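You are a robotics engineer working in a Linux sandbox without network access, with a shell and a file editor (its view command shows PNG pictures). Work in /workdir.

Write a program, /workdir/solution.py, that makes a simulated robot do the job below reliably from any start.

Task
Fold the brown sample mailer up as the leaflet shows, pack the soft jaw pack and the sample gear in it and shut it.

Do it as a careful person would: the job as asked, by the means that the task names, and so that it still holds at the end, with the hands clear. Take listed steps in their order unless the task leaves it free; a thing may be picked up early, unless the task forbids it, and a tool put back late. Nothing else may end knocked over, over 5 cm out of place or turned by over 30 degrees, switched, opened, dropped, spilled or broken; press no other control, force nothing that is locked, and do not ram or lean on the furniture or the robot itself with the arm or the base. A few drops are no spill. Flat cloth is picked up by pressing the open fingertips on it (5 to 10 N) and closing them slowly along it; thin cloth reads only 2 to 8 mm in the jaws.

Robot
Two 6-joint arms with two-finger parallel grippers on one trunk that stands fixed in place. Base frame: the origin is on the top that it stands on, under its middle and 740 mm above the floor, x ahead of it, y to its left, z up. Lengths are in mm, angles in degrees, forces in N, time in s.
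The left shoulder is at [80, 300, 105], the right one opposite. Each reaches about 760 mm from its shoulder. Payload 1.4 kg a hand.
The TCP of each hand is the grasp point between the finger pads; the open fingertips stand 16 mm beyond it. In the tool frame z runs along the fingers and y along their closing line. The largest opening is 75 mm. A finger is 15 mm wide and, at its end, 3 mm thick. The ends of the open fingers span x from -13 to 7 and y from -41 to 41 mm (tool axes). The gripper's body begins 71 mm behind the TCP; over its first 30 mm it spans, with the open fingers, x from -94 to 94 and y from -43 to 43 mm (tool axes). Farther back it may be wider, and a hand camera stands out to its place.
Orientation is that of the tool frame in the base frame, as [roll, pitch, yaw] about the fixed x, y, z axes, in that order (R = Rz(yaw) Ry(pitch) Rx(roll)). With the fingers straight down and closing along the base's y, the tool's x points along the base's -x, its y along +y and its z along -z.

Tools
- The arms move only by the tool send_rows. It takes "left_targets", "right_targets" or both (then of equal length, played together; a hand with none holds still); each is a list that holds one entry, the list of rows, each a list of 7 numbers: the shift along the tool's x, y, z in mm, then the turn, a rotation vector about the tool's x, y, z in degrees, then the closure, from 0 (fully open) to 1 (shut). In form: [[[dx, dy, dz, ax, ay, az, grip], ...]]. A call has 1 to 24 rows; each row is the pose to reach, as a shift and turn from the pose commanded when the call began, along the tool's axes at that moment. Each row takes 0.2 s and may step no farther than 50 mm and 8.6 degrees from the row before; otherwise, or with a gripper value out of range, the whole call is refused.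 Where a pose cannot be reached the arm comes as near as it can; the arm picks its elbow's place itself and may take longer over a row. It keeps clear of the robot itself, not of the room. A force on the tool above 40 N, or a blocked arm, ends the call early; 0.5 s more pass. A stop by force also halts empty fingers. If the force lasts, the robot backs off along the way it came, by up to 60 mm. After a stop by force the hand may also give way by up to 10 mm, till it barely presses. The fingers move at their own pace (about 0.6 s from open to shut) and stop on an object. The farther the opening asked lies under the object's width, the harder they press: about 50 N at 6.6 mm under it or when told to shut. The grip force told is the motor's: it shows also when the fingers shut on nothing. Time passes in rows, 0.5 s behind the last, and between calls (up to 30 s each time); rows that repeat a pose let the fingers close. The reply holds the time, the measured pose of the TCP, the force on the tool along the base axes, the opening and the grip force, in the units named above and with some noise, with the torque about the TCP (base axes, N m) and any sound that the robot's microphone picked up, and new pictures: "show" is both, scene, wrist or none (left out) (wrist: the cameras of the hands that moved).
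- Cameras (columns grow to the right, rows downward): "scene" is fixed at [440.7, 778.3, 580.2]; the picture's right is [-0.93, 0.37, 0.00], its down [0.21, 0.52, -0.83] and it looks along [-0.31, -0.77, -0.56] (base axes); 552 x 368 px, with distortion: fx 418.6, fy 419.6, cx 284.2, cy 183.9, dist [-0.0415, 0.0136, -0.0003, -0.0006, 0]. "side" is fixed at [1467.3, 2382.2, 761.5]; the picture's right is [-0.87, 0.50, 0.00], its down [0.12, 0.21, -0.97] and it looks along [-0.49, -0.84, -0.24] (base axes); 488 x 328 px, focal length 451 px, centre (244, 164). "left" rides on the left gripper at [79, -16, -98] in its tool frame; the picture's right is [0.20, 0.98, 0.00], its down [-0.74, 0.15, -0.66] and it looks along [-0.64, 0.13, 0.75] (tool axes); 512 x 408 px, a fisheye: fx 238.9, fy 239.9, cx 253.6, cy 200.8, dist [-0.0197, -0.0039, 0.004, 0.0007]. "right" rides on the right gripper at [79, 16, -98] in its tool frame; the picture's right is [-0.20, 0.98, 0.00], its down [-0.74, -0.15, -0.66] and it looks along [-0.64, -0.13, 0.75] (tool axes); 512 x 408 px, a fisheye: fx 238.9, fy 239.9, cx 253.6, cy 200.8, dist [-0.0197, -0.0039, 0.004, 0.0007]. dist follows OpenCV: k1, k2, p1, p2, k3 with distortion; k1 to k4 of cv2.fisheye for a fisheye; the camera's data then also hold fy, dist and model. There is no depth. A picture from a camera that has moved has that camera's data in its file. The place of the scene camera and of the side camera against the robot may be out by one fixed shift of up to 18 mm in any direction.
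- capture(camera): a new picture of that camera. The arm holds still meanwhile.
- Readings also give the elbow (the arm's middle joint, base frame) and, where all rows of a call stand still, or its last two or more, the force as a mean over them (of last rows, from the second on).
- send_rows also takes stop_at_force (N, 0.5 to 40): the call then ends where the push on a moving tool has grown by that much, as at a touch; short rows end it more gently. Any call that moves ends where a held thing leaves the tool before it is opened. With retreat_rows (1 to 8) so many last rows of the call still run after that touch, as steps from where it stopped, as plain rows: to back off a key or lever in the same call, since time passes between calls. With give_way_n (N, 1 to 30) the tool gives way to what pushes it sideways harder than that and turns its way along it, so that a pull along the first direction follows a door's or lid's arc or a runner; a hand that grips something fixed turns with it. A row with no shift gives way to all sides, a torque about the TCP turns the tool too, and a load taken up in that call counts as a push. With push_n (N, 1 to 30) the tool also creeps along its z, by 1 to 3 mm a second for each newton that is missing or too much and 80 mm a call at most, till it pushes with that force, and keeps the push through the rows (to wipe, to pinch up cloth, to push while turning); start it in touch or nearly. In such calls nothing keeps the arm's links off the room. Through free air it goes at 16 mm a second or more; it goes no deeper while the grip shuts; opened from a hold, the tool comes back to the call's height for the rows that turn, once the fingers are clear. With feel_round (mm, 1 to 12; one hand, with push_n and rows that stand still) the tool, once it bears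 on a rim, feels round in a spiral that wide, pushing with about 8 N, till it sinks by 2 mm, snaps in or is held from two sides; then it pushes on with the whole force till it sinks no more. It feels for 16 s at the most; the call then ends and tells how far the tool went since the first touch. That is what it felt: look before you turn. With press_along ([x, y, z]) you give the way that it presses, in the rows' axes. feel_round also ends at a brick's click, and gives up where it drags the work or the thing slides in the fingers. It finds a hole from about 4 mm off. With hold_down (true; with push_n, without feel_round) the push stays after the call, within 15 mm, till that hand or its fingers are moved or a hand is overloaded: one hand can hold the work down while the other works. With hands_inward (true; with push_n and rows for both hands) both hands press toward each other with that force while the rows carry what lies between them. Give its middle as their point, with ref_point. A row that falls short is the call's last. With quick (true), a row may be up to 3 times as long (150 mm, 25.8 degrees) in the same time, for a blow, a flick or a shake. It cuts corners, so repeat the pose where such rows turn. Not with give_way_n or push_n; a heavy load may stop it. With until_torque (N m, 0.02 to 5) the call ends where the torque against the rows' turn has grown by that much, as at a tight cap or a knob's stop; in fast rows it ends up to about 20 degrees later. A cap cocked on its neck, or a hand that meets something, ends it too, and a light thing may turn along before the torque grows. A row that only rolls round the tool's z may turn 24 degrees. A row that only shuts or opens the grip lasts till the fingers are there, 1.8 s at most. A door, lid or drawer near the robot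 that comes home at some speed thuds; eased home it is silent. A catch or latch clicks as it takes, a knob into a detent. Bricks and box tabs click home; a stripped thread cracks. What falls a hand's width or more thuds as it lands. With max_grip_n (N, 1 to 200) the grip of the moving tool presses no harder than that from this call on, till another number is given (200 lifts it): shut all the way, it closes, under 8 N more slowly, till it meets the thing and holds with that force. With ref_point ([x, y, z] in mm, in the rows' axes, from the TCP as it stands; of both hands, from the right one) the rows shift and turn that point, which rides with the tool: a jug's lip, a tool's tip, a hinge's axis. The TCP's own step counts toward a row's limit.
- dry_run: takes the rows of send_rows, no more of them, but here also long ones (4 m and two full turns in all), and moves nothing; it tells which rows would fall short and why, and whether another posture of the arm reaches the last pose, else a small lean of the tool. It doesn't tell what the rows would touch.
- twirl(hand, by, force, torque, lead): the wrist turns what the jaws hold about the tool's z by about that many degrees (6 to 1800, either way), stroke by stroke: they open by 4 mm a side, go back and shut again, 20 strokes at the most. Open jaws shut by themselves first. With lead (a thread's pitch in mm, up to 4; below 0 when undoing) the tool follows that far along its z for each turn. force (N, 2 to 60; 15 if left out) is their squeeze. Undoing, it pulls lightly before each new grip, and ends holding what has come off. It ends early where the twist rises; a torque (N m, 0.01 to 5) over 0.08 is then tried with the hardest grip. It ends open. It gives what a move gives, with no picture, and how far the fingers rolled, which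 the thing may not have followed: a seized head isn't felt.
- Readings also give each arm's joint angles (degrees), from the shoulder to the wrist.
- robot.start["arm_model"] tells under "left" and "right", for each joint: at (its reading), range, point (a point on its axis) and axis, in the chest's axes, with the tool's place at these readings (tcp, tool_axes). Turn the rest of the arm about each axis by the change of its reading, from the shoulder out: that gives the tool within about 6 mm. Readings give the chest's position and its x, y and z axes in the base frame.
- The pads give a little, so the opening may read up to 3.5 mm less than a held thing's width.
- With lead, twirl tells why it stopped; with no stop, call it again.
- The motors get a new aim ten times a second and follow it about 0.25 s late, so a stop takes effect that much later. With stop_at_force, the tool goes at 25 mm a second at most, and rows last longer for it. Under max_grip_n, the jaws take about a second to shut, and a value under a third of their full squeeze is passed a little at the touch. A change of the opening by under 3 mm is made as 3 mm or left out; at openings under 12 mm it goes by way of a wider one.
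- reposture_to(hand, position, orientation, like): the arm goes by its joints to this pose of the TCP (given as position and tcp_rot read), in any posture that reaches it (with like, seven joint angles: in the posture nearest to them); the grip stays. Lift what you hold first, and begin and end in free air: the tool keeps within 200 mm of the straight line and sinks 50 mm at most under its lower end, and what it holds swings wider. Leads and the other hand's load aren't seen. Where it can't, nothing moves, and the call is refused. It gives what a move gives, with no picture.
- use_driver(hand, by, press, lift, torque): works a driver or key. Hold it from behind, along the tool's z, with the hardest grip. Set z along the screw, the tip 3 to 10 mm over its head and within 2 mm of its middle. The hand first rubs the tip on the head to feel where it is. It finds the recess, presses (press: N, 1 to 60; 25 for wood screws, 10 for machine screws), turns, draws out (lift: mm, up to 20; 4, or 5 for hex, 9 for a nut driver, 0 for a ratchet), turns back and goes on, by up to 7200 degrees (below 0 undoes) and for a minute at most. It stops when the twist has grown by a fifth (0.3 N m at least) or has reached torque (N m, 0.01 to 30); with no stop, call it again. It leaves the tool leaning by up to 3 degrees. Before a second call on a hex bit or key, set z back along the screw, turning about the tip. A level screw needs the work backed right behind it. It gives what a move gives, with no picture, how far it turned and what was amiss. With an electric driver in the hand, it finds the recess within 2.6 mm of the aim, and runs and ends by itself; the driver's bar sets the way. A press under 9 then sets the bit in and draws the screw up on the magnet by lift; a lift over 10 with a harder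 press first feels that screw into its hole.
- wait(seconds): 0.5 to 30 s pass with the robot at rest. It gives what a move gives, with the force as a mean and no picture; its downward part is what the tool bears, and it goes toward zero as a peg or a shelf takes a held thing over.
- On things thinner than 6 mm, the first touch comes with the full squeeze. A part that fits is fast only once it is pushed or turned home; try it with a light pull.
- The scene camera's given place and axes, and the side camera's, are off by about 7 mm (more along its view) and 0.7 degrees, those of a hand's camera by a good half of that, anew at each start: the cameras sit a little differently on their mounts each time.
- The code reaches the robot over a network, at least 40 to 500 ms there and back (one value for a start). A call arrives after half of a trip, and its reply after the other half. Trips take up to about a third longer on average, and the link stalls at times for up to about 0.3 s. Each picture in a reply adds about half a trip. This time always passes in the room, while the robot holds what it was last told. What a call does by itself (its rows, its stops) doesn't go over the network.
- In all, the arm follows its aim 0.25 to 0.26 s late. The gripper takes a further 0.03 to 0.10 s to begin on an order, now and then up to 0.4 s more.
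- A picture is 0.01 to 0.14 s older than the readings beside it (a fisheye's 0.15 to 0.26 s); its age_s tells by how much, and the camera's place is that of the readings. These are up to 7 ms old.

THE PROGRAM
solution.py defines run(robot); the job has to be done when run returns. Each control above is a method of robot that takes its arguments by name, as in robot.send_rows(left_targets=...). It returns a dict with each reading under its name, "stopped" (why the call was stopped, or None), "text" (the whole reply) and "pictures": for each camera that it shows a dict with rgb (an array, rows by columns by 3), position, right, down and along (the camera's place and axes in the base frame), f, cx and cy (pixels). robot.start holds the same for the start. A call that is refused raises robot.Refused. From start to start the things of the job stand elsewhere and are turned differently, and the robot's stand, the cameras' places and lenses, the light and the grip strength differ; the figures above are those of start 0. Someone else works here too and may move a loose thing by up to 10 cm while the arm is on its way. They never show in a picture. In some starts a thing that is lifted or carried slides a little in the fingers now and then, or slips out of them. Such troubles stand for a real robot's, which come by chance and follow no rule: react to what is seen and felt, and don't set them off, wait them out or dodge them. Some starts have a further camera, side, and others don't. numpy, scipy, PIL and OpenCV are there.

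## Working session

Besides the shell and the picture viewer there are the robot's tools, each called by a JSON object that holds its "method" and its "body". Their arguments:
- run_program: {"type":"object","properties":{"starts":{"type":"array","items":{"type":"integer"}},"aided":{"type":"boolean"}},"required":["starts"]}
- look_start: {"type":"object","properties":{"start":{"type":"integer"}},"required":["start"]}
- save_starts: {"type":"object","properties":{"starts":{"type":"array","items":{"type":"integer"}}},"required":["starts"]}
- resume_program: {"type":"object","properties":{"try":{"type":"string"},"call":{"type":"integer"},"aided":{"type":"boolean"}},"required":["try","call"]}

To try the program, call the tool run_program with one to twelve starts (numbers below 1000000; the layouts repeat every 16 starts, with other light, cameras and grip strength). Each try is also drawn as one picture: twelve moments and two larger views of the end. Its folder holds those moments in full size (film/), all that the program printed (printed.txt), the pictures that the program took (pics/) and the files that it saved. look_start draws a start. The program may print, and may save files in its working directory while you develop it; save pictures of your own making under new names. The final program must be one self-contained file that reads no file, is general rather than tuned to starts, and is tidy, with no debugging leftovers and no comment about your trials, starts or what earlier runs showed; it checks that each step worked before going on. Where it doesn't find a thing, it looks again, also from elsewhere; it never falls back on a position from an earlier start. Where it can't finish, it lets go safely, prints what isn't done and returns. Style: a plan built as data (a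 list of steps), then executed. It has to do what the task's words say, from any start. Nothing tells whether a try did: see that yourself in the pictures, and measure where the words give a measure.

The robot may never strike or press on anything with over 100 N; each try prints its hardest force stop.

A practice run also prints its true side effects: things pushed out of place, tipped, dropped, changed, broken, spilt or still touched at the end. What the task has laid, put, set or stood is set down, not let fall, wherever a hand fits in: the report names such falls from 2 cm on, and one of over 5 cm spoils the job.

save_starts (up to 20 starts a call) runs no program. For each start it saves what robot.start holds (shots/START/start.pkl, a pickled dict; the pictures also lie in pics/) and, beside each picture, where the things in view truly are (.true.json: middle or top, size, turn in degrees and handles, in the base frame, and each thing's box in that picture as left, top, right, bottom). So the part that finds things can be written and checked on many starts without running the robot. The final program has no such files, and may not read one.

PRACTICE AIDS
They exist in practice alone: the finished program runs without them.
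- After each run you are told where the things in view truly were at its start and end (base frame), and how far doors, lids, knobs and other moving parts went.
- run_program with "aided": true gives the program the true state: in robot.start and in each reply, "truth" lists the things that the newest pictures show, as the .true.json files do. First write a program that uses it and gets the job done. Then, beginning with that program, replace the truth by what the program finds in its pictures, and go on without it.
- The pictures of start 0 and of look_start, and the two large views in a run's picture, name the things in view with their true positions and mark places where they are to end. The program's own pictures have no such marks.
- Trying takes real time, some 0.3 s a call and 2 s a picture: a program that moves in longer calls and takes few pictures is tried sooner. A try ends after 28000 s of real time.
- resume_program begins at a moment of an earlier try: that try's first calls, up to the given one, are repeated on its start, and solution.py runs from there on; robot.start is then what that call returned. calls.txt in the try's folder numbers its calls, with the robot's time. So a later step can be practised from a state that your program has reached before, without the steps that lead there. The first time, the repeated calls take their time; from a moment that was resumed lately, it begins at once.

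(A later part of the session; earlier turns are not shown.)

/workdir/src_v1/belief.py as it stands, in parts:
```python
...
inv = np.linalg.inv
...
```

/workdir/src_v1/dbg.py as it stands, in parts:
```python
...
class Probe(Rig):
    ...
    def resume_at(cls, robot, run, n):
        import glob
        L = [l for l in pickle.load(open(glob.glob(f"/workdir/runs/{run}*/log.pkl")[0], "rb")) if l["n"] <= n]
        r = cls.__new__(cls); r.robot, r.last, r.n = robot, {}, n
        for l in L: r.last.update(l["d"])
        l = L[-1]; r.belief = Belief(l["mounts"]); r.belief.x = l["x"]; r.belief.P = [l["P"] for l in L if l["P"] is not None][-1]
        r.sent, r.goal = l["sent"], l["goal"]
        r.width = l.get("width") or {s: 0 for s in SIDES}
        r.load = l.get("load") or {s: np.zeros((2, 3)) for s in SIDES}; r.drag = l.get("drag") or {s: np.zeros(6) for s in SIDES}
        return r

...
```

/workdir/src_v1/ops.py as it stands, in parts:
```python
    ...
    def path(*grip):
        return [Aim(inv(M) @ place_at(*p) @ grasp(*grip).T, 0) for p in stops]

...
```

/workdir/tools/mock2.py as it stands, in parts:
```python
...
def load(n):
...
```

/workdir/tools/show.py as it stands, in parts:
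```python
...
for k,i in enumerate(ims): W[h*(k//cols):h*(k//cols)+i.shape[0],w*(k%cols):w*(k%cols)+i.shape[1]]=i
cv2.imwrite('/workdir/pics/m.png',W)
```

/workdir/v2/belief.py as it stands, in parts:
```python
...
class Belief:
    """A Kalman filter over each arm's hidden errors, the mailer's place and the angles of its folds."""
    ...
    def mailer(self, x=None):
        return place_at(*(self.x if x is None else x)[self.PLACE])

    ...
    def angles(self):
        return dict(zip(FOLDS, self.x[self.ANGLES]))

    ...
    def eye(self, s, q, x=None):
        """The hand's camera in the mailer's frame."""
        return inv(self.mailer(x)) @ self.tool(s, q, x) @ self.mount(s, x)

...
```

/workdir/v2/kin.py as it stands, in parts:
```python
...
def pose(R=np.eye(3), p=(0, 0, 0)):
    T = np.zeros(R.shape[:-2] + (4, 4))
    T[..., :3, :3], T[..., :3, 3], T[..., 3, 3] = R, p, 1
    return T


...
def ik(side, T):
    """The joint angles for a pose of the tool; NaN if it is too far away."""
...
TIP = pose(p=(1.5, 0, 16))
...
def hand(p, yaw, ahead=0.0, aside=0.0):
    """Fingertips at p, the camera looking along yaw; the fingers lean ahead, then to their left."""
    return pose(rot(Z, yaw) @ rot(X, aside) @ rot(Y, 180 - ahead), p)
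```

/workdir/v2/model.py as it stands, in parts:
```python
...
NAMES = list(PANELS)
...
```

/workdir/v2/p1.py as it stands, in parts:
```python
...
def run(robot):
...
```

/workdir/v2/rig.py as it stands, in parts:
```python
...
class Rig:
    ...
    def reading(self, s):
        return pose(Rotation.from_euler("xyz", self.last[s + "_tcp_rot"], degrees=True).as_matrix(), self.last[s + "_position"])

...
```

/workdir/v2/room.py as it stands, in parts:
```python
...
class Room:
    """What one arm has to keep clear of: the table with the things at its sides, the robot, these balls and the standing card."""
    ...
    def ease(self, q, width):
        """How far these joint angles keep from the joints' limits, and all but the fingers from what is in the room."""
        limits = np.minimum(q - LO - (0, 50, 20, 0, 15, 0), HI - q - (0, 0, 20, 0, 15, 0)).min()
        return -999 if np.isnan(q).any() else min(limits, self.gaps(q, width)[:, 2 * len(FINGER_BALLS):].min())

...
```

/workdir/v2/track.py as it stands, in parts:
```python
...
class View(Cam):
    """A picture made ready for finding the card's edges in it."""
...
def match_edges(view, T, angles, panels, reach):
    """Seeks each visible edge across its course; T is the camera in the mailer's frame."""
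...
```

{"method": "run_program", "body": {"starts": [0,1,5,7,10,12], "aided": true}}

```text
start 0: the program crashed; ended at 51 s after 31 calls; force stops 0; side effects: none; picture: runs/058_start0/film.png
truly, at the start (base frame, mm): brown sample mailer middle [209.0, 88.0, 2.0], turned 106.0 degrees; soft jaw pack middle [246.0, 379.0, 10.0], turned -64.0 degrees; brown sample mailer inside top [206.0, 87.0, 3.0], turned 106.0 degrees; sample gear middle [109.0, -145.0, 9.0], turned -9.0 degrees; thumb nut middle [315.0, -388.0, 7.0], turned 90.0 degrees; brown sample mailer right front ear middle [258.0, 227.0, 2.0], turned to -0.0 degrees (shut 90.0, open 0.0); thumb nut middle [250.0, -388.0, 7.0], turned 90.0 degrees; brown sample mailer front wall middle [293.0, 112.0, 2.0], turned to 0.0 degrees (shut 90.0, open 0.0); saddle clamp middle [255.0, -468.0, 8.0], turned 97.0 degrees; brown sample mailer right wall top middle [164.0, 245.0, 2.0], turned to 0.0 degrees (shut 90.0, open 0.0); brown sample mailer right outer wall middle [173.0, 212.0, 2.0], turned to -0.0 degrees (shut 90.0, open 0.0); ribbed hand grip middle [165.0, -379.0, 24.0], turned 90.0 degrees; brown sample mailer left inner wall middle [264.0, -100.0, 2.0], turned to 0.0 degrees (shut 90.0, open 0.0); brown sample mailer right inner wall middle [155.0, 276.0, 2.0], turned to 0.0 degrees (shut 90.0, open 0.0); knob holder middle [165.0, -378.0, 4.0], turned 90.0 degrees; brown sample mailer left wall top middle [255.0, -68.0, 2.0], turned to 0.0 degrees (shut 90.0, open 0.0)
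truly, at the end (base frame, mm): brown sample mailer middle [209.0, 88.0, 2.0], turned 106.0 degrees; soft jaw pack middle [246.0, 379.0, 10.0], turned -64.0 degrees; brown sample mailer inside top [206.0, 87.0, 3.0], turned 106.0 degrees; sample gear middle [109.0, -145.0, 9.0], turned -9.0 degrees; brown sample mailer left lid wing middle [74.0, -65.0, 2.0], turned to 0.0 degrees (shut 90.0, open 0.0); brown sample mailer left back ear middle [160.0, -51.0, 2.0], turned to 0.0 degrees (shut 90.0, open 0.0); brown sample mailer left inner wall middle [264.0, -100.0, 2.0], turned to 0.0 degrees (shut 90.0, open 0.0); brown sample mailer right front ear middle [258.0, 227.0, 2.0], turned to -0.0 degrees (shut 90.0, open 0.0); brown sample mailer left wall top middle [255.0, -68.0, 2.0], turned to 0.0 degrees (shut 90.0, open 0.0); brown sample mailer left outer wall middle [245.0, -36.0, 2.0], turned to -0.0 degrees (shut 90.0, open 0.0); brown sample mailer right inner wall middle [155.0, 276.0, 2.0], turned to 0.0 degrees (shut 90.0, open 0.0); brown sample mailer right wall top middle [164.0, 245.0, 2.0], turned to 0.0 degrees (shut 90.0, open 0.0); brown sample mailer lid middle [44.0, 40.0, 2.0], turned to -0.0 degrees (shut 90.0, open 0.0); brown sample mailer right outer wall middle [173.0, 212.0, 2.0], turned to -0.0 degrees (shut 90.0, open 0.0); brown sample mailer back wall middle [126.0, 64.0, 2.0], turned to -0.0 degrees (shut 90.0, open 0.0); brown sample mailer tuck flap middle [-35.0, 17.0, 2.0], turned to -0.0 degrees (shut 90.0, open 0.0)
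truly, parts that move: brown sample mailer right front ear turns from 90 (shut) to 0 (open) degrees: -0 at the start, -0 to -0 on the way, -0 at the end; brown sample mailer front wall turns from 90 (shut) to 0 (open) degrees: 0 at the start, 0 to 0 on the way, 0 at the end; brown sample mailer right wall top turns from 90 (shut) to 0 (open) degrees: 0 at the start, 0 to 0 on the way, 0 at the end; brown sample mailer right outer wall turns from 90 (shut) to 0 (open) degrees: -0 at the start, -0 to -0 on the way, -0 at the end; brown sample mailer left inner wall turns from 90 (shut) to 0 (open) degrees: 0 at the start, 0 to 0 on the way, 0 at the end; brown sample mailer right inner wall turns from 90 (shut) to 0 (open) degrees: 0 at the start, 0 to 0 on the way, 0 at the end; brown sample mailer left wall top turns from 90 (shut) to 0 (open) degrees: 0 at the start, 0 to 0 on the way, 0 at the end; brown sample mailer right back ear turns from 90 (shut) to 0 (open) degrees: 0 at the start, 0 to 0 on the way, 0 at the end
left True 

right True 

real 43s cpu 3s
Traceback (most recent call last):
  File "solution.py", line 941, in run
    calibrate(rig, s)
    ~~~~~~~~~^^^^^^^^
  File "solution.py", line 933, in calibrate
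    park(rig, s)
    ~~~~^^^^^^^^
  File "solution.py", line 909, in park
    rig.travel(s, rig.on_table(hand((285, 300 * SIGN[s], 150), -85 * SIGN[s], 25), 75))
    ~~~~~~~~~~^^^^^^^^^^^^^^^^^^^^^^^^^^^^^^^^^^^^^^^^^^^^^^^^^^^^^^^^^^^^^^^^^^^^^^^^^
  File "solution.py", line 720, in travel
    self.solve(s, aim.T)
    ~~~~~~~~~~^^^^^^^^^^
  File "solution.py", line 707, in solve
    raise Trouble(f"the {s} hand cannot reach {self.tool(T)[:3, 3].round()}")
<run_path>.Trouble: the right hand cannot reach [ 285. -305.  165.]

start 1: the program crashed; ended at 28 s after 16 calls; force stops 0; side effects: none; picture: runs/058_start1/film.png
truly, at the start (base frame, mm): brown sample mailer middle [240.0, 112.0, 2.0], turned 54.0 degrees; soft jaw pack middle [177.0, 381.0, 10.0], turned 63.0 degrees; brown sample mailer inside top [237.0, 115.0, 3.0], turned 54.0 degrees; sample gear middle [137.0, -140.0, 9.0], turned 31.0 degrees; chuck piston middle [220.0, 675.0, 19.0], turned 90.0 degrees; knurled work stop middle [210.0, 585.0, 7.0], turned 90.0 degrees; chuck cover middle [85.0, 620.0, 12.0], turned 110.0 degrees; thumb nut middle [315.0, -388.0, 7.0], turned 90.0 degrees; thumb nut middle [250.0, -388.0, 7.0], turned 90.0 degrees; saddle clamp middle [255.0, -468.0, 8.0], turned 97.0 degrees; ribbed hand grip middle [165.0, -379.0, 24.0], turned 90.0 degrees; knob holder middle [165.0, -378.0, 4.0], turned 90.0 degrees; saddle clamp middle [255.0, -543.0, 8.0], turned 85.0 degrees; half shell middle [165.0, -468.0, 8.0], turned 84.0 degrees; brown sample mailer left front ear middle [240.0, -35.0, 2.0], turned to -0.0 degrees (shut 90.0, open 0.0); brown sample mailer right lid wing middle [163.0, 302.0, 2.0], turned to 0.0 degrees (shut 90.0, open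 0.0)
truly, at the end (base frame, mm): brown sample mailer middle [240.0, 112.0, 2.0], turned 54.0 degrees; soft jaw pack middle [177.0, 381.0, 10.0], turned 63.0 degrees; brown sample mailer inside top [237.0, 115.0, 3.0], turned 54.0 degrees; sample gear middle [137.0, -140.0, 9.0], turned 31.0 degrees; brown sample mailer right lid wing middle [163.0, 302.0, 2.0], turned to 0.0 degrees (shut 90.0, open 0.0); thumb nut middle [315.0, -388.0, 7.0], turned 90.0 degrees; brown sample mailer right back ear middle [240.0, 260.0, 2.0], turned to 0.0 degrees (shut 90.0, open 0.0); thumb nut middle [250.0, -388.0, 7.0], turned 90.0 degrees; brown sample mailer lid middle [100.0, 213.0, 2.0], turned to -0.0 degrees (shut 90.0, open 0.0); brown sample mailer tuck flap middle [34.0, 261.0, 2.0], turned to -0.0 degrees (shut 90.0, open 0.0); knurled work stop middle [210.0, 585.0, 7.0], turned 90.0 degrees; brown sample mailer right inner wall middle [354.0, 272.0, 2.0], turned to 0.0 degrees (shut 90.0, open 0.0); brown sample mailer right wall top middle [335.0, 245.0, 2.0], turned to 0.0 degrees (shut 90.0, open 0.0); brown sample mailer right outer wall middle [315.0, 217.0, 2.0], turned to -0.0 degrees (shut 90.0, open 0.0); brown sample mailer back wall middle [169.0, 163.0, 2.0], turned to -0.0 degrees (shut 90.0, open 0.0); saddle clamp middle [255.0, -468.0, 8.0], turned 97.0 degrees
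truly, parts that move: brown sample mailer left front ear turns from 90 (shut) to 0 (open) degrees: -0 at the start, -0 to -0 on the way, -0 at the end; brown sample mailer right lid wing turns from 90 (shut) to 0 (open) degrees: 0 at the start, 0 to 0 on the way, 0 at the end; brown sample mailer right outer wall turns from 90 (shut) to 0 (open) degrees: -0 at the start, -0 to -0 on the way, -0 at the end; brown sample mailer right back ear turns from 90 (shut) to 0 (open) degrees: 0 at the start, 0 to 0 on the way, 0 at the end; brown sample mailer right wall top turns from 90 (shut) to 0 (open) degrees: 0 at the start, 0 to 0 on the way, 0 at the end; brown sample mailer back wall turns from 90 (shut) to 0 (open) degrees: -0 at the start, -0 to -0 on the way, -0 at the end; brown sample mailer right inner wall turns from 90 (shut) to 0 (open) degrees: 0 at the start, 0 to 0 on the way, 0 at the end; brown sample mailer right front ear turns from 90 (shut) to 0 (open) degrees: -0 at the start, -0 to -0 on the way, -0 at the end
left True Merr[-1.7  0.7 -3. ] tilt0

real 28s cpu 2s
Traceback (most recent call last):
  File "solution.py", line 941, in run
    calibrate(rig, s)
    ~~~~~~~~~^^^^^^^^
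  File "solution.py", line 933, in calibrate
    park(rig, s)
    ~~~~^^^^^^^^
  File "solution.py", line 909, in park
    rig.travel(s, rig.on_table(hand((285, 300 * SIGN[s], 150), -85 * SIGN[s], 25), 75))
    ~~~~~~~~~~^^^^^^^^^^^^^^^^^^^^^^^^^^^^^^^^^^^^^^^^^^^^^^^^^^^^^^^^^^^^^^^^^^^^^^^^^
  File "solution.py", line 720, in travel
    self.solve(s, aim.T)
    ~~~~~~~~~~^^^^^^^^^^
  File "solution.py", line 707, in solve
    raise Trouble(f"the {s} hand cannot reach {self.tool(T)[:3, 3].round()}")
<run_path>.Trouble: the left hand cannot reach [285. 305. 165.]

start 5: the program crashed; ended at 17 s after 12 calls; force stops 0; side effects: none; picture: runs/058_start5/film.png
truly, at the start (base frame, mm): brown sample mailer middle [210.0, 63.0, 2.0], turned 111.0 degrees; soft jaw pack middle [283.0, 323.0, 10.0], turned -151.0 degrees; brown sample mailer inside top [207.0, 61.0, 3.0], turned 111.0 degrees; sample gear middle [297.0, -222.0, 9.0], turned 117.0 degrees; brown sample mailer right front ear middle [247.0, 206.0, 2.0], turned to -0.0 degrees (shut 90.0, open 0.0); thumb nut middle [265.0, -438.0, 7.0], turned 90.0 degrees; brown sample mailer left inner wall middle [281.0, -120.0, 2.0], turned to 0.0 degrees (shut 90.0, open 0.0); brown sample mailer front wall middle [291.0, 94.0, 2.0], turned to 0.0 degrees (shut 90.0, open 0.0); thumb nut middle [200.0, -438.0, 7.0], turned 90.0 degrees; brown sample mailer left wall top middle [269.0, -89.0, 2.0], turned to 0.0 degrees (shut 90.0, open 0.0); brown sample mailer right wall top middle [152.0, 215.0, 2.0], turned to 0.0 degrees (shut 90.0, open 0.0); brown sample mailer right outer wall middle [164.0, 183.0, 2.0], turned to -0.0 degrees (shut 90.0, open 0.0); brown sample mailer right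 inner wall middle [140.0, 246.0, 2.0], turned to 0.0 degrees (shut 90.0, open 0.0); brown sample mailer left outer wall middle [257.0, -57.0, 2.0], turned to -0.0 degrees (shut 90.0, open 0.0); brown sample mailer left front ear middle [333.0, -18.0, 2.0], turned to -0.0 degrees (shut 90.0, open 0.0); saddle clamp middle [205.0, -518.0, 8.0], turned 97.0 degrees
truly, at the end (base frame, mm): brown sample mailer middle [210.0, 63.0, 2.0], turned 111.0 degrees; soft jaw pack middle [283.0, 323.0, 10.0], turned -151.0 degrees; brown sample mailer inside top [207.0, 61.0, 3.0], turned 111.0 degrees; sample gear middle [297.0, -222.0, 9.0], turned 117.0 degrees; brown sample mailer right front ear middle [247.0, 206.0, 2.0], turned to -0.0 degrees (shut 90.0, open 0.0); brown sample mailer front wall middle [291.0, 94.0, 2.0], turned to 0.0 degrees (shut 90.0, open 0.0); brown sample mailer right outer wall middle [164.0, 183.0, 2.0], turned to -0.0 degrees (shut 90.0, open 0.0); brown sample mailer right wall top middle [152.0, 215.0, 2.0], turned to 0.0 degrees (shut 90.0, open 0.0); brown sample mailer right inner wall middle [140.0, 246.0, 2.0], turned to 0.0 degrees (shut 90.0, open 0.0); brown sample mailer left front ear middle [333.0, -18.0, 2.0], turned to -0.0 degrees (shut 90.0, open 0.0); thumb nut middle [265.0, -438.0, 7.0], turned 90.0 degrees; brown sample mailer right back ear middle [87.0, 144.0, 2.0], turned to 0.0 degrees (shut 90.0, open 0.0); brown sample mailer left inner wall middle [281.0, -120.0, 2.0], turned to 0.0 degrees (shut 90.0, open 0.0); brown sample mailer back wall middle [129.0, 32.0, 2.0], turned to -0.0 degrees (shut 90.0, open 0.0); brown sample mailer left outer wall middle [257.0, -57.0, 2.0], turned to -0.0 degrees (shut 90.0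, open 0.0); thumb nut middle [200.0, -438.0, 7.0], turned 90.0 degrees
truly, parts that move: brown sample mailer right front ear turns from 90 (shut) to 0 (open) degrees: -0 at the start, -0 to -0 on the way, -0 at the end; brown sample mailer left inner wall turns from 90 (shut) to 0 (open) degrees: 0 at the start, 0 to 0 on the way, 0 at the end; brown sample mailer front wall turns from 90 (shut) to 0 (open) degrees: 0 at the start, 0 to 0 on the way, 0 at the end; brown sample mailer left wall top turns from 90 (shut) to 0 (open) degrees: 0 at the start, 0 to 0 on the way, 0 at the end; brown sample mailer right wall top turns from 90 (shut) to 0 (open) degrees: 0 at the start, 0 to 0 on the way, 0 at the end; brown sample mailer right outer wall turns from 90 (shut) to 0 (open) degrees: -0 at the start, -0 to -0 on the way, -0 at the end; brown sample mailer right inner wall turns from 90 (shut) to 0 (open) degrees: 0 at the start, 0 to 0 on the way, 0 at the end; brown sample mailer left outer wall turns from 90 (shut) to 0 (open) degrees: -0 at the start, -0 to -0 on the way, -0 at the end
left True 
Merr[10.5  7.1  1.4] tilt0
real 19s cpu 2s
Traceback (most recent call last):
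  File "solution.py", line 941, in run
    calibrate(rig, s)
    ~~~~~~~~~^^^^^^^^
  File "solution.py", line 925, in calibrate
    rig.travel(s, rig.on_table(hand((260, 330 * g, 150), -85 * g, 0), 75))
    ~~~~~~~~~~^^^^^^^^^^^^^^^^^^^^^^^^^^^^^^^^^^^^^^^^^^^^^^^^^^^^^^^^^^^^
  File "solution.py", line 720, in travel
    self.solve(s, aim.T)
    ~~~~~~~~~~^^^^^^^^^^
  File "solution.py", line 707, in solve
    raise Trouble(f"the {s} hand cannot reach {self.tool(T)[:3, 3].round()}")
<run_path>.Trouble: the left hand cannot reach [260. 329. 166.]

start 7: the program ran to its end; ended at 53 s after 34 calls; force stops 0; side effects: none; picture: runs/058_start7/film.png
truly, at the start (base frame, mm): brown sample mailer middle [292.0, -7.0, 2.0], turned 81.0 degrees; soft jaw pack middle [275.0, 300.0, 10.0], turned -173.0 degrees; brown sample mailer inside top [288.0, -6.0, 3.0], turned 81.0 degrees; sample gear middle [257.0, -308.0, 9.0], turned -96.0 degrees; brown sample mailer right inner wall middle [321.0, 187.0, 2.0], turned to 0.0 degrees (shut 90.0, open 0.0); brown sample mailer right wall top middle [316.0, 154.0, 2.0], turned to 0.0 degrees (shut 90.0, open 0.0); brown sample mailer left front ear middle [359.0, -138.0, 2.0], turned to -0.0 degrees (shut 90.0, open 0.0); brown sample mailer left inner wall middle [263.0, -201.0, 2.0], turned to 0.0 degrees (shut 90.0, open 0.0); brown sample mailer left wall top middle [268.0, -168.0, 2.0], turned to 0.0 degrees (shut 90.0, open 0.0); brown sample mailer right outer wall middle [311.0, 121.0, 2.0], turned to -0.0 degrees (shut 90.0, open 0.0); brown sample mailer right front ear middle [395.0, 99.0, 2.0], turned to -0.0 degrees (shut 90.0, open 0.0); brown sample mailer left outer wall middle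 [273.0, -135.0, 2.0], turned to -0.0 degrees (shut 90.0, open 0.0); thumb nut middle [315.0, -488.0, 7.0], turned 90.0 degrees; thumb nut middle [250.0, -488.0, 7.0], turned 90.0 degrees; brown sample mailer right back ear middle [225.0, 124.0, 2.0], turned to 0.0 degrees (shut 90.0, open 0.0); knurled work stop middle [210.0, 485.0, 7.0], turned 90.0 degrees
truly, at the end (base frame, mm): brown sample mailer middle [292.0, -7.0, 2.0], turned 81.0 degrees; soft jaw pack middle [275.0, 300.0, 10.0], turned -173.0 degrees; brown sample mailer inside top [288.0, -6.0, 3.0], turned 81.0 degrees; sample gear middle [257.0, -308.0, 9.0], turned -96.0 degrees; brown sample mailer left inner wall middle [263.0, -201.0, 2.0], turned to 0.0 degrees (shut 90.0, open 0.0); brown sample mailer right inner wall middle [321.0, 187.0, 2.0], turned to 0.0 degrees (shut 90.0, open 0.0); brown sample mailer left wall top middle [268.0, -168.0, 2.0], turned to 0.0 degrees (shut 90.0, open 0.0); brown sample mailer right wall top middle [316.0, 154.0, 2.0], turned to 0.0 degrees (shut 90.0, open 0.0); brown sample mailer left outer wall middle [273.0, -135.0, 2.0], turned to -0.0 degrees (shut 90.0, open 0.0); thumb nut middle [315.0, -488.0, 7.0], turned 90.0 degrees; thumb nut middle [250.0, -488.0, 7.0], turned 90.0 degrees; brown sample mailer left front ear middle [359.0, -138.0, 2.0], turned to -0.0 degrees (shut 90.0, open 0.0); brown sample mailer right outer wall middle [311.0, 121.0, 2.0], turned to -0.0 degrees (shut 90.0, open 0.0); knurled work stop middle [210.0, 485.0, 7.0], turned 90.0 degrees; brown sample mailer right back ear middle [225.0, 124.0, 2.0], turned to 0.0 degrees (shut 90.0, open 0.0); ribbed hand grip middle [165.0, -479.0, 24.0], turned 90.0 degrees
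truly, parts that move: brown sample mailer right inner wall turns from 90 (shut) to 0 (open) degrees: 0 at the start, 0 to 0 on the way, 0 at the end; brown sample mailer right wall top turns from 90 (shut) to 0 (open) degrees: 0 at the start, 0 to 0 on the way, 0 at the end; brown sample mailer left front ear turns from 90 (shut) to 0 (open) degrees: -0 at the start, -0 to -0 on the way, -0 at the end; brown sample mailer left inner wall turns from 90 (shut) to 0 (open) degrees: 0 at the start, 0 to 0 on the way, 0 at the end; brown sample mailer left wall top turns from 90 (shut) to 0 (open) degrees: 0 at the start, 0 to 0 on the way, 0 at the end; brown sample mailer right outer wall turns from 90 (shut) to 0 (open) degrees: -0 at the start, -0 to -0 on the way, -0 at the end; brown sample mailer right front ear turns from 90 (shut) to 0 (open) degrees: -0 at the start, -0 to -0 on the way, -0 at the end; brown sample mailer left outer wall turns from 90 (shut) to 0 (open) degrees: -0 at the start, -0 to -0 on the way, -0 at the end
left True 

right True Merr[-9.5  3.5  2.4] tilt0

 [-0.3  0.4  0.6  0.5 -0.8  0.3] [-0.2  0.2  0.6  1.   0.6  1.7]
real 46s cpu 3s

start 10: the program crashed; ended at 19 s after 12 calls; force stops 0; side effects: none; picture: runs/058_start10/film.png
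truly, at the start (base frame, mm): brown sample mailer middle [252.0, 108.0, 2.0], turned 121.0 degrees; soft jaw pack middle [298.0, 379.0, 10.0], turned -147.0 degrees; brown sample mailer inside top [248.0, 106.0, 3.0], turned 121.0 degrees; sample gear middle [145.0, -188.0, 9.0], turned -24.0 degrees; thumb nut middle [315.0, -388.0, 7.0], turned 90.0 degrees; brown sample mailer right front ear middle [263.0, 255.0, 2.0], turned to -0.0 degrees (shut 90.0, open 0.0); brown sample mailer front wall middle [326.0, 153.0, 2.0], turned to 0.0 degrees (shut 90.0, open 0.0); thumb nut middle [250.0, -388.0, 7.0], turned 90.0 degrees; saddle clamp middle [255.0, -468.0, 8.0], turned 97.0 degrees; brown sample mailer right outer wall middle [185.0, 219.0, 2.0], turned to -0.0 degrees (shut 90.0, open 0.0); brown sample mailer right wall top middle [168.0, 248.0, 2.0], turned to 0.0 degrees (shut 90.0, open 0.0); ribbed hand grip middle [165.0, -379.0, 24.0], turned 90.0 degrees; brown sample mailer left inner wall middle [353.0, -60.0, 2.0], turned to 0.0 degrees (shut 90.0, open 0.0); brown sample mailer right inner wall middle [151.0, 276.0, 2.0], turned to 0.0 degrees (shut 90.0, open 0.0); brown sample mailer left front ear middle [387.0, 50.0, 2.0], turned to -0.0 degrees (shut 90.0, open 0.0); knob holder middle [165.0, -378.0, 4.0], turned 90.0 degrees
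truly, at the end (base frame, mm): brown sample mailer middle [252.0, 108.0, 2.0], turned 121.0 degrees; soft jaw pack middle [298.0, 379.0, 10.0], turned -147.0 degrees; brown sample mailer inside top [248.0, 106.0, 3.0], turned 121.0 degrees; sample gear middle [145.0, -188.0, 9.0], turned -24.0 degrees; brown sample mailer right front ear middle [263.0, 255.0, 2.0], turned to -0.0 degrees (shut 90.0, open 0.0); brown sample mailer front wall middle [326.0, 153.0, 2.0], turned to 0.0 degrees (shut 90.0, open 0.0); brown sample mailer right outer wall middle [185.0, 219.0, 2.0], turned to -0.0 degrees (shut 90.0, open 0.0); brown sample mailer right wall top middle [168.0, 248.0, 2.0], turned to 0.0 degrees (shut 90.0, open 0.0); thumb nut middle [315.0, -388.0, 7.0], turned 90.0 degrees; brown sample mailer right inner wall middle [151.0, 276.0, 2.0], turned to 0.0 degrees (shut 90.0, open 0.0); brown sample mailer left front ear middle [387.0, 50.0, 2.0], turned to -0.0 degrees (shut 90.0, open 0.0); thumb nut middle [250.0, -388.0, 7.0], turned 90.0 degrees; brown sample mailer right back ear middle [116.0, 167.0, 2.0], turned to 0.0 degrees (shut 90.0, open 0.0); brown sample mailer back wall middle [177.0, 63.0, 2.0], turned to -0.0 degrees (shut 90.0, open 0.0); brown sample mailer left outer wall middle [318.0, -2.0, 2.0], turned to -0.0 degrees (shut 90.0, open 0.0); saddle clamp middle [255.0, -468.0, 8.0], turned 97.0 degrees
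truly, parts that move: brown sample mailer right front ear turns from 90 (shut) to 0 (open) degrees: -0 at the start, -0 to -0 on the way, -0 at the end; brown sample mailer front wall turns from 90 (shut) to 0 (open) degrees: 0 at the start, 0 to 0 on the way, 0 at the end; brown sample mailer right outer wall turns from 90 (shut) to 0 (open) degrees: -0 at the start, -0 to -0 on the way, -0 at the end; brown sample mailer right wall top turns from 90 (shut) to 0 (open) degrees: 0 at the start, 0 to 0 on the way, 0 at the end; brown sample mailer left inner wall turns from 90 (shut) to 0 (open) degrees: 0 at the start, 0 to 0 on the way, 0 at the end; brown sample mailer right inner wall turns from 90 (shut) to 0 (open) degrees: 0 at the start, 0 to 0 on the way, 0 at the end; brown sample mailer left front ear turns from 90 (shut) to 0 (open) degrees: -0 at the start, -0 to -0 on the way, -0 at the end; brown sample mailer right back ear turns from 90 (shut) to 0 (open) degrees: 0 at the start, 0 to 0 on the way, 0 at the end
left True 

real 20s cpu 2s
Traceback (most recent call last):
  File "solution.py", line 941, in run
    calibrate(rig, s)
    ~~~~~~~~~^^^^^^^^
  File "solution.py", line 925, in calibrate
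    rig.travel(s, rig.on_table(hand((260, 330 * g, 150), -85 * g, 0), 75))
    ~~~~~~~~~~^^^^^^^^^^^^^^^^^^^^^^^^^^^^^^^^^^^^^^^^^^^^^^^^^^^^^^^^^^^^
  File "solution.py", line 720, in travel
    self.solve(s, aim.T)
    ~~~~~~~~~~^^^^^^^^^^
  File "solution.py", line 707, in solve
    raise Trouble(f"the {s} hand cannot reach {self.tool(T)[:3, 3].round()}")
<run_path>.Trouble: the left hand cannot reach [260. 329. 166.]

start 12: the program crashed; ended at 26 s after 16 calls; force stops 0; side effects: none; picture: runs/058_start12/film.png
truly, at the start (base frame, mm): brown sample mailer middle [242.0, 49.0, 2.0], turned 63.0 degrees; soft jaw pack middle [238.0, 337.0, 10.0], turned 59.0 degrees; brown sample mailer inside top [239.0, 51.0, 3.0], turned 63.0 degrees; sample gear middle [55.0, -159.0, 9.0], turned -108.0 degrees; brown sample mailer right inner wall middle [330.0, 225.0, 2.0], turned to 0.0 degrees (shut 90.0, open 0.0); brown sample mailer right wall top middle [315.0, 195.0, 2.0], turned to 0.0 degrees (shut 90.0, open 0.0); brown sample mailer right outer wall middle [300.0, 165.0, 2.0], turned to -0.0 degrees (shut 90.0, open 0.0); brown sample mailer right front ear middle [372.0, 118.0, 2.0], turned to -0.0 degrees (shut 90.0, open 0.0); thumb nut middle [265.0, -438.0, 7.0], turned 90.0 degrees; brown sample mailer right back ear middle [219.0, 195.0, 2.0], turned to 0.0 degrees (shut 90.0, open 0.0); thumb nut middle [200.0, -438.0, 7.0], turned 90.0 degrees; brown sample mailer left front ear middle [265.0, -96.0, 2.0], turned to -0.0 degrees (shut 90.0, open 0.0); brown sample mailer right lid wing middle [136.0, 224.0, 2.0], turned to 0.0 degrees (shut 90.0, open 0.0); saddle clamp middle [205.0, -518.0, 8.0], turned 97.0 degrees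; brown sample mailer front wall middle [320.0, 10.0, 2.0], turned to 0.0 degrees (shut 90.0, open 0.0); brown sample mailer left inner wall middle [155.0, -126.0, 2.0], turned to 0.0 degrees (shut 90.0, open 0.0)
truly, at the end (base frame, mm): brown sample mailer middle [242.0, 49.0, 2.0], turned 63.0 degrees; soft jaw pack middle [238.0, 337.0, 10.0], turned 59.0 degrees; brown sample mailer inside top [239.0, 51.0, 3.0], turned 63.0 degrees; sample gear middle [55.0, -159.0, 9.0], turned -108.0 degrees; brown sample mailer right inner wall middle [330.0, 225.0, 2.0], turned to 0.0 degrees (shut 90.0, open 0.0); brown sample mailer right back ear middle [219.0, 195.0, 2.0], turned to 0.0 degrees (shut 90.0, open 0.0); brown sample mailer right lid wing middle [136.0, 224.0, 2.0], turned to 0.0 degrees (shut 90.0, open 0.0); brown sample mailer right wall top middle [315.0, 195.0, 2.0], turned to 0.0 degrees (shut 90.0, open 0.0); brown sample mailer right outer wall middle [300.0, 165.0, 2.0], turned to -0.0 degrees (shut 90.0, open 0.0); thumb nut middle [265.0, -438.0, 7.0], turned 90.0 degrees; knurled work stop middle [160.0, 535.0, 7.0], turned 90.0 degrees; thumb nut middle [200.0, -438.0, 7.0], turned 90.0 degrees; brown sample mailer left front ear middle [265.0, -96.0, 2.0], turned to -0.0 degrees (shut 90.0, open 0.0); brown sample mailer right front ear middle [372.0, 118.0, 2.0], turned to -0.0 degrees (shut 90.0, open 0.0); brown sample mailer back wall middle [164.0, 88.0, 2.0], turned to -0.0 degrees (shut 90.0, open 0.0); brown sample mailer lid middle [88.0, 126.0, 2.0], turned to -0.0 degrees (shut 90.0, open 0.0)
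truly, parts that move: brown sample mailer right inner wall turns from 90 (shut) to 0 (open) degrees: 0 at the start, 0 to 0 on the way, 0 at the end; brown sample mailer right wall top turns from 90 (shut) to 0 (open) degrees: 0 at the start, 0 to 0 on the way, 0 at the end; brown sample mailer right outer wall turns from 90 (shut) to 0 (open) degrees: -0 at the start, -0 to -0 on the way, -0 at the end; brown sample mailer right front ear turns from 90 (shut) to 0 (open) degrees: -0 at the start, -0 to -0 on the way, -0 at the end; brown sample mailer right back ear turns from 90 (shut) to 0 (open) degrees: 0 at the start, 0 to 0 on the way, 0 at the end; brown sample mailer left front ear turns from 90 (shut) to 0 (open) degrees: -0 at the start, -0 to -0 on the way, -0 at the end; brown sample mailer right lid wing turns from 90 (shut) to 0 (open) degrees: 0 at the start, 0 to 0 on the way, 0 at the end; brown sample mailer front wall turns from 90 (shut) to 0 (open) degrees: 0 at the start, 0 to 0 on the way, 0 at the end
left True Merr[ 2.1 -0.1  3.1] tilt0

real 24s cpu 2s
Traceback (most recent call last):
  File "solution.py", line 941, in run
    calibrate(rig, s)
    ~~~~~~~~~^^^^^^^^
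  File "solution.py", line 933, in calibrate
    park(rig, s)
    ~~~~^^^^^^^^
  File "solution.py", line 909, in park
    rig.travel(s, rig.on_table(hand((285, 300 * SIGN[s], 150), -85 * SIGN[s], 25), 75))
    ~~~~~~~~~~^^^^^^^^^^^^^^^^^^^^^^^^^^^^^^^^^^^^^^^^^^^^^^^^^^^^^^^^^^^^^^^^^^^^^^^^^
  File "solution.py", line 720, in travel
    self.solve(s, aim.T)
    ~~~~~~~~~~^^^^^^^^^^
  File "solution.py", line 707, in solve
    raise Trouble(f"the {s} hand cannot reach {self.tool(T)[:3, 3].round()}")
<run_path>.Trouble: the left hand cannot reach [285. 305. 165.]
```

```bash
cd /workdir; cat > tools/c2.py <<'E'
import sys, pickle, json, glob, os, time
for f in ('kin','cam','model','track','belief','room','rig','touch','things'):
    if os.path.exists(f'/workdir/v2/{f}.py'): exec(open(f'/workdir/v2/{f}.py').read())
np.set_printoptions(precision=1,suppress=True,linewidth=200)
def reading(d,s): return pose(Rotation.from_euler('xyz',d[s+'_tcp_rot'],degrees=True).as_matrix(),d[s+'_position'])
def rundir(r):
    r=str(r); a=r.split('_'); return sorted(glob.glob(f'/workdir/runs/{int(a[0]):03d}_start'+(a[1] if len(a)>1 else '*')))
def shots(run):
    """every hand picture of a run dir: view (with pose), belief before it, truth"""
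    L=pickle.load(open(run+'/log.pkl','rb')); T={}
    for l in L:
        T.update(l['fresh'])
        for s,p in l['pics'].items():
            def make(l=l,s=s,p=p,after=False):
                B=Belief(l['mounts']); B.x=l['x'].copy(); B.P=l['P'].copy()
                if after and l.get('fits'): B.x=l['fits'][-1][3].copy()
                v=View(dict(p,rgb=cv2.imread(f"{run}/pics/{l['n']:03d}_{s}.png")[...,::-1])); v.side=s; v.joints=ik(s,reading(l['d'],s)); v.T=B.mailer()@B.eye(s,v.joints)
                return v,B
            yield dict(run=run[14:],n=l['n'],s=s,make=make,true=dict(T),fresh=l['fresh'],l=l)
def overlay(view,B,sc=1):
    im=cv2.resize(view.rgb[...,::-1],None,fx=sc,fy=sc,interpolation=cv2.INTER_CUBIC if sc>1 else cv2.INTER_AREA)
    if B is not None:
        m=match_edges(view,B.eye(view.side,view.joints),B.angles(),range(len(NAMES)),3)
        for p,g,s in zip(m['uv'],m['found']&(abs(m['offset'])<1.3),m['seen']):
            if s: cv2.circle(im,tuple(int(round((v+.5)*sc-.5)) for v in p),1 if sc>1 else 0,(0,255,0) if g else (0,0,255),-1)
    return im
def label(im,t): cv2.putText(im,t,(3,14),0,.5,(0,255,255),1); return im
def montage(ims,cols,out='/workdir/pics/m.png'):
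    h=max(i.shape[0] for i in ims);w=max(i.shape[1] for i in ims); W=np.zeros((h*((len(ims)+cols-1)//cols),w*cols,3),np.uint8)
    for k,i in enumerate(ims): W[h*(k//cols):h*(k//cols)+i.shape[0],w*(k%cols):w*(k%cols)+i.shape[1]]=i
    cv2.imwrite(out,W)
E
cat > tools/show2.py <<'E'
"""show2.py cols scale [ov] RUN_START n n ... RUN_START n ...: hand pictures -> pics/m.png"""
exec(open('/workdir/tools/c2.py').read())
cols,sc=int(sys.argv[1]),float(sys.argv[2]); A=sys.argv[3:]; ims=[]; crop=[30,0,480,408]
for a in A:
    if a.startswith('crop='): crop=list(map(int,a[5:].split(',')))
    elif '_' in a: S={f['n']:f for f in shots(rundir(a)[0])}; r=a
    elif a.isdigit():
        v,B=S[int(a)]['make'](after=True); im=overlay(v,B if 'ov' in A else None,sc)
        ims.append(label(im[int(crop[1]*sc):int(crop[3]*sc),int(crop[0]*sc):int(crop[2]*sc)].copy(),f'{r} {a} {v.side}'))
montage(ims,cols)
E
cat > /tmp/a.py <<'E'
exec(open('/workdir/tools/c2.py').read())
R=Room('left',[])
for p in [((285,300,150),-85,25,0),((285,300,150),-85,25,20),((285,300,130),-80,25,15),((300,300,120),-75,25,10),((300,300,140),-75,25,20),((260,330,150),-85,0,0),((280,330,130),-75,0,15),((290,330,140),-70,0,20),((270,200,160),-90,15,0),((280,200,150),-85,15,15),((280,200,140),-85,15,10),((300,350,120),0,0,0),((300,350,120),0,10,0)]:
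    q=ik('left',hand(*p)@inv(TIP)); print(p,q,R.ease(q[None],75).round())
for r in rundir(58): print(r,[(f['n'],f['s'][0],[round(x[1],2) for x in f['l'].get('fits',[])]) for f in shots(r)])
E
python3 /tmp/a.py; ls runs/058_start7/pics | head -4; python3 tools/show2.py 4 0.9 ov 58_7 4 6 14 16 19 29 31 33 58_0 14 16 29 31
```

```text
((285, 300, 150), -85, 25, 0) [ -9.1  -9.  103.   87.9  65.1 -94.6] 0.0
((285, 300, 150), -85, 25, 20) [-10.7 -28.5 119.2  71.9  63.2 -96. ] 10.0
((285, 300, 130), -80, 25, 15) [ -8.9 -25.9 121.2  69.2  65.3 -88.9] 12.0
((300, 300, 120), -75, 25, 10) [ -7.5 -19.2 118.6  67.3  66.5 -81.9] 19.0
((300, 300, 140), -75, 25, 20) [ -6.1 -28.8 122.3  62.9  68.3 -81. ] 9.0
((260, 330, 150), -85, 0, 0) [  4.3 -13.9 107.4  86.5  90.  -80.7] 1.0
((280, 330, 130), -75, 0, 15) [  8.  -22.3 119.5  68.9  95.8 -67.7] 16.0
((290, 330, 140), -70, 0, 20) [ 10.3 -22.8 118.9  66.4  99.9 -61.2] 15.0
((270, 200, 160), -90, 15, 0) [ 24.7  -9.4 100.3  82.7  76.4 -64.5] 5.0
((280, 200, 150), -85, 15, 15) [ 30.5 -21.  113.5  66.7  86.3 -55.8] 17.0
((280, 200, 140), -85, 15, 10) [ 28.  -17.2 112.1  68.6  82.8 -57.3] 19.0
((300, 350, 120), 0, 0, 0) [-9.9  3.9 98.1 78.  90.  -9.9] 10.0
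((300, 350, 120), 0, 10, 0) [-11.2  -5.8 106.6  69.3  88.1 -11. ] 19.0
/workdir/runs/058_start0 [(4, 'l', [np.float64(0.89)]), (6, 'l', [np.float64(0.79)]), (8, 'l', [np.float64(0.81)]), (10, 'l', [np.float64(0.84)]), (12, 'l', [np.float64(0.77)]), (14, 'l', []), (16, 'l', []), (19, 'r', [np.float64(0.86)]), (21, 'r', [np.float64(0.93)]), (23, 'r', [np.float64(0.85)]), (25, 'r', [np.float64(0.9)]), (27, 'r', [np.float64(0.86)]), (29, 'r', []), (31, 'r', [])]
/workdir/runs/058_start1 [(4, 'l', [np.float64(0.95)]), (6, 'l', [np.float64(0.95)]), (8, 'l', [np.float64(0.92)]), (10, 'l', [np.float64(0.89)]), (12, 'l', [np.float64(0.95)]), (14, 'l', []), (16, 'l', [])]
/workdir/runs/058_start10 [(4, 'l', [np.float64(0.91)]), (6, 'l', [np.float64(0.88)]), (8, 'l', [np.float64(0.87)]), (10, 'l', [np.float64(0.79)]), (12, 'l', [np.float64(0.84)])]
/workdir/runs/058_start12 [(4, 'l', [np.float64(0.89)]), (6, 'l', [np.float64(0.79)]), (8, 'l', [np.float64(0.81)]), (10, 'l', [np.float64(0.78)]), (12, 'l', [np.float64(0.8)]), (14, 'l', []), (16, 'l', [])]
/workdir/runs/058_start5 [(4, 'l', [np.float64(0.97)]), (6, 'l', [np.float64(0.94)]), (8, 'l', [np.float64(0.9)]), (10, 'l', [np.float64(0.88)]), (12, 'l', [np.float64(0.88)])]
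/workdir/runs/058_start7 [(4, 'l', [np.float64(0.83)]), (6, 'l', [np.float64(0.83)]), (8, 'l', [np.float64(0.81)]), (10, 'l', [np.float64(0.72)]), (12, 'l', [np.float64(0.76)]), (14, 'l', []), (16, 'l', []), (19, 'r', [np.float64(0.8)]), (21, 'r', [np.float64(0.77)]), (23, 'r', [np.float64(0.8)]), (25, 'r', [np.float64(0.8)]), (27, 'r', [np.float64(0.85)]), (29, 'r', []), (31, 'r', []), (33, 'l', [np.float64(0.82)]), (34, 'r', [np.float64(0.78)])]
000_left.json
000_left.png
000_right.json
000_right.pngTraceback (most recent call last):
  File "/workdir/tools/show2.py", line 8, in <module>
    v,B=S[int(a)]['make'](after=True); im=overlay(v,B if 'ov' in A else None,sc)
        ~~~~~~~~~~~~~~~~~^^^^^^^^^^^^
  File "<string>", line 17, in make
  File "<string>", line 5, in reading
KeyError: 'left_tcp_rot'
```

View /workdir/pics/m.png

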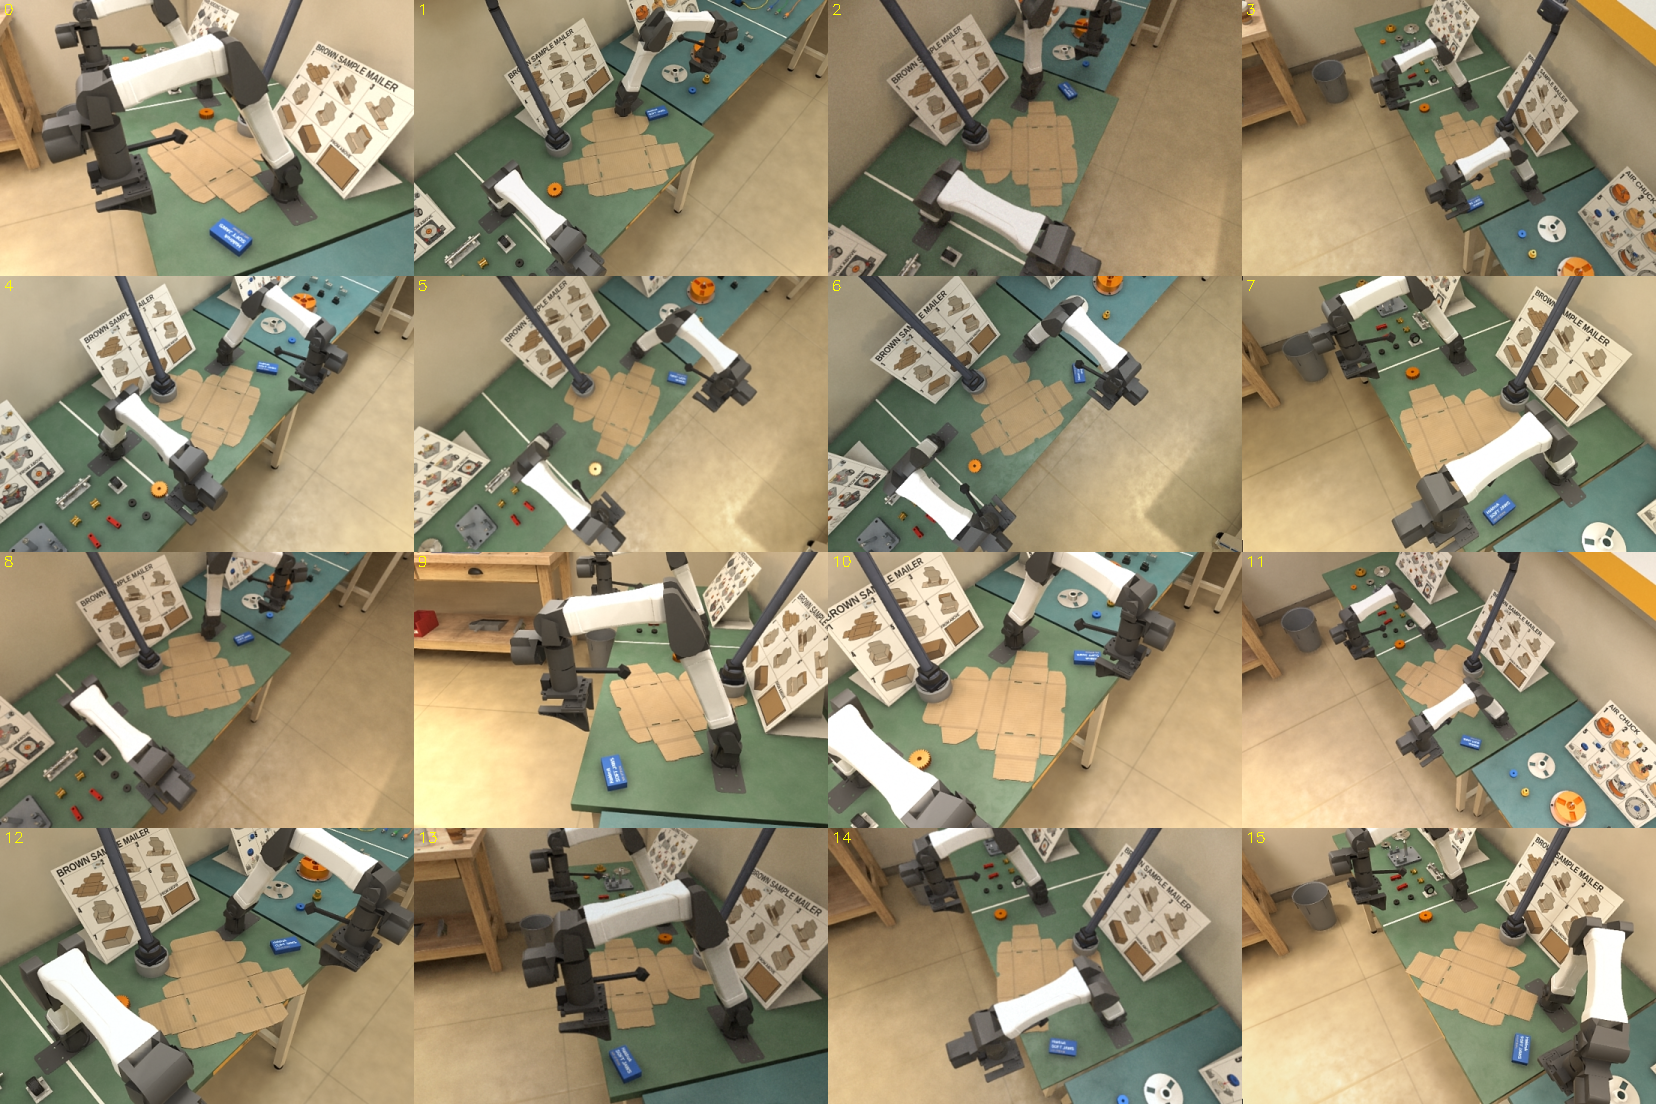

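```bash
cd /workdir; python3 - <<'E'
s=open('tools/c2.py').read()
s=s.replace("'rb')); T={}\n    for l in L:\n        T.update(l['fresh'])","'rb')); T={}; last={}\n    for l in L:\n        T.update(l['fresh']); last.update(l['d']); l['d']=dict(last)")
open('tools/c2.py','w').write(s)
E
rm pics/m.png; python3 tools/show2.py 4 0.8 ov 58_7 4 14 16 29 31 33 58_0 29 31
```

```text
[ WARN:0@0.378] global loadsave.cpp:275 findDecoder imread_('/workdir/runs/058_start7/pics/016_left.png'): can't open/read file: check file path/integrity
Traceback (most recent call last):
  File "/workdir/tools/show2.py", line 8, in <module>
    v,B=S[int(a)]['make'](after=True); im=overlay(v,B if 'ov' in A else None,sc)
        ~~~~~~~~~~~~~~~~~^^^^^^^^^^^^
  File "<string>", line 17, in make
TypeError: 'NoneType' object is not subscriptable
```

View /workdir/pics/m.png

```text
The path /workdir/pics/m.png does not exist. Please provide a valid path.
```

```bash
cd /workdir; ls runs/058_start7/pics | grep png | tr '\n' ' '; head -20 runs/058_start7/calls.txt | cut -c1-100
```

```text
000_left.png 000_right.png 000_scene.png 000_side.png 004_left.png 007_left.png 009_left.png 012_left.png 014_left.png 017_left.png 019_left.png 023_right.png 026_right.png 028_right.png 031_right.png 033_right.png 036_right.png 038_right.png 041_left.png 042_right.png 1 0.8 s reposture_to
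2 1.5 s reposture_to
3 4.9 s send_rows
4 5.0 s capture
5 7.3 s send_rows
6 7.4 s capture
7 10.0 s send_rows
8 10.0 s capture
9 13.4 s send_rows
10 13.4 s capture
11 16.1 s send_rows
12 16.1 s capture
13 18.9 s send_rows
14 18.9 s capture
15 23.0 s send_rows
16 23.0 s capture
17 27.7 s send_rows
18 31.0 s send_rows
19 31.1 s capture
20 33.3 s send_rows
```

```bash
cd /workdir; python3 - <<'E'
s=open('tools/c2.py').read()
s=s.replace("T={}; last={}\n","T={}; last={}\n    files=iter(sorted(f for f in glob.glob(run+'/pics/*.png') if '/000_' not in f)[-sum(len(l['pics']) for l in L):])\n")
s=s.replace("def make(l=l,s=s,p=p,after=False):","def make(l=l,s=s,p=p,after=False,file=next(files)):").replace('''f"{run}/pics/{l['n']:03d}_{s}.png"''','file')
open('tools/c2.py','w').write(s)
E
python3 tools/show2.py 4 0.8 ov 58_7 4 14 16 29 31 33 58_0 29 31
```

```text
(no output)
```

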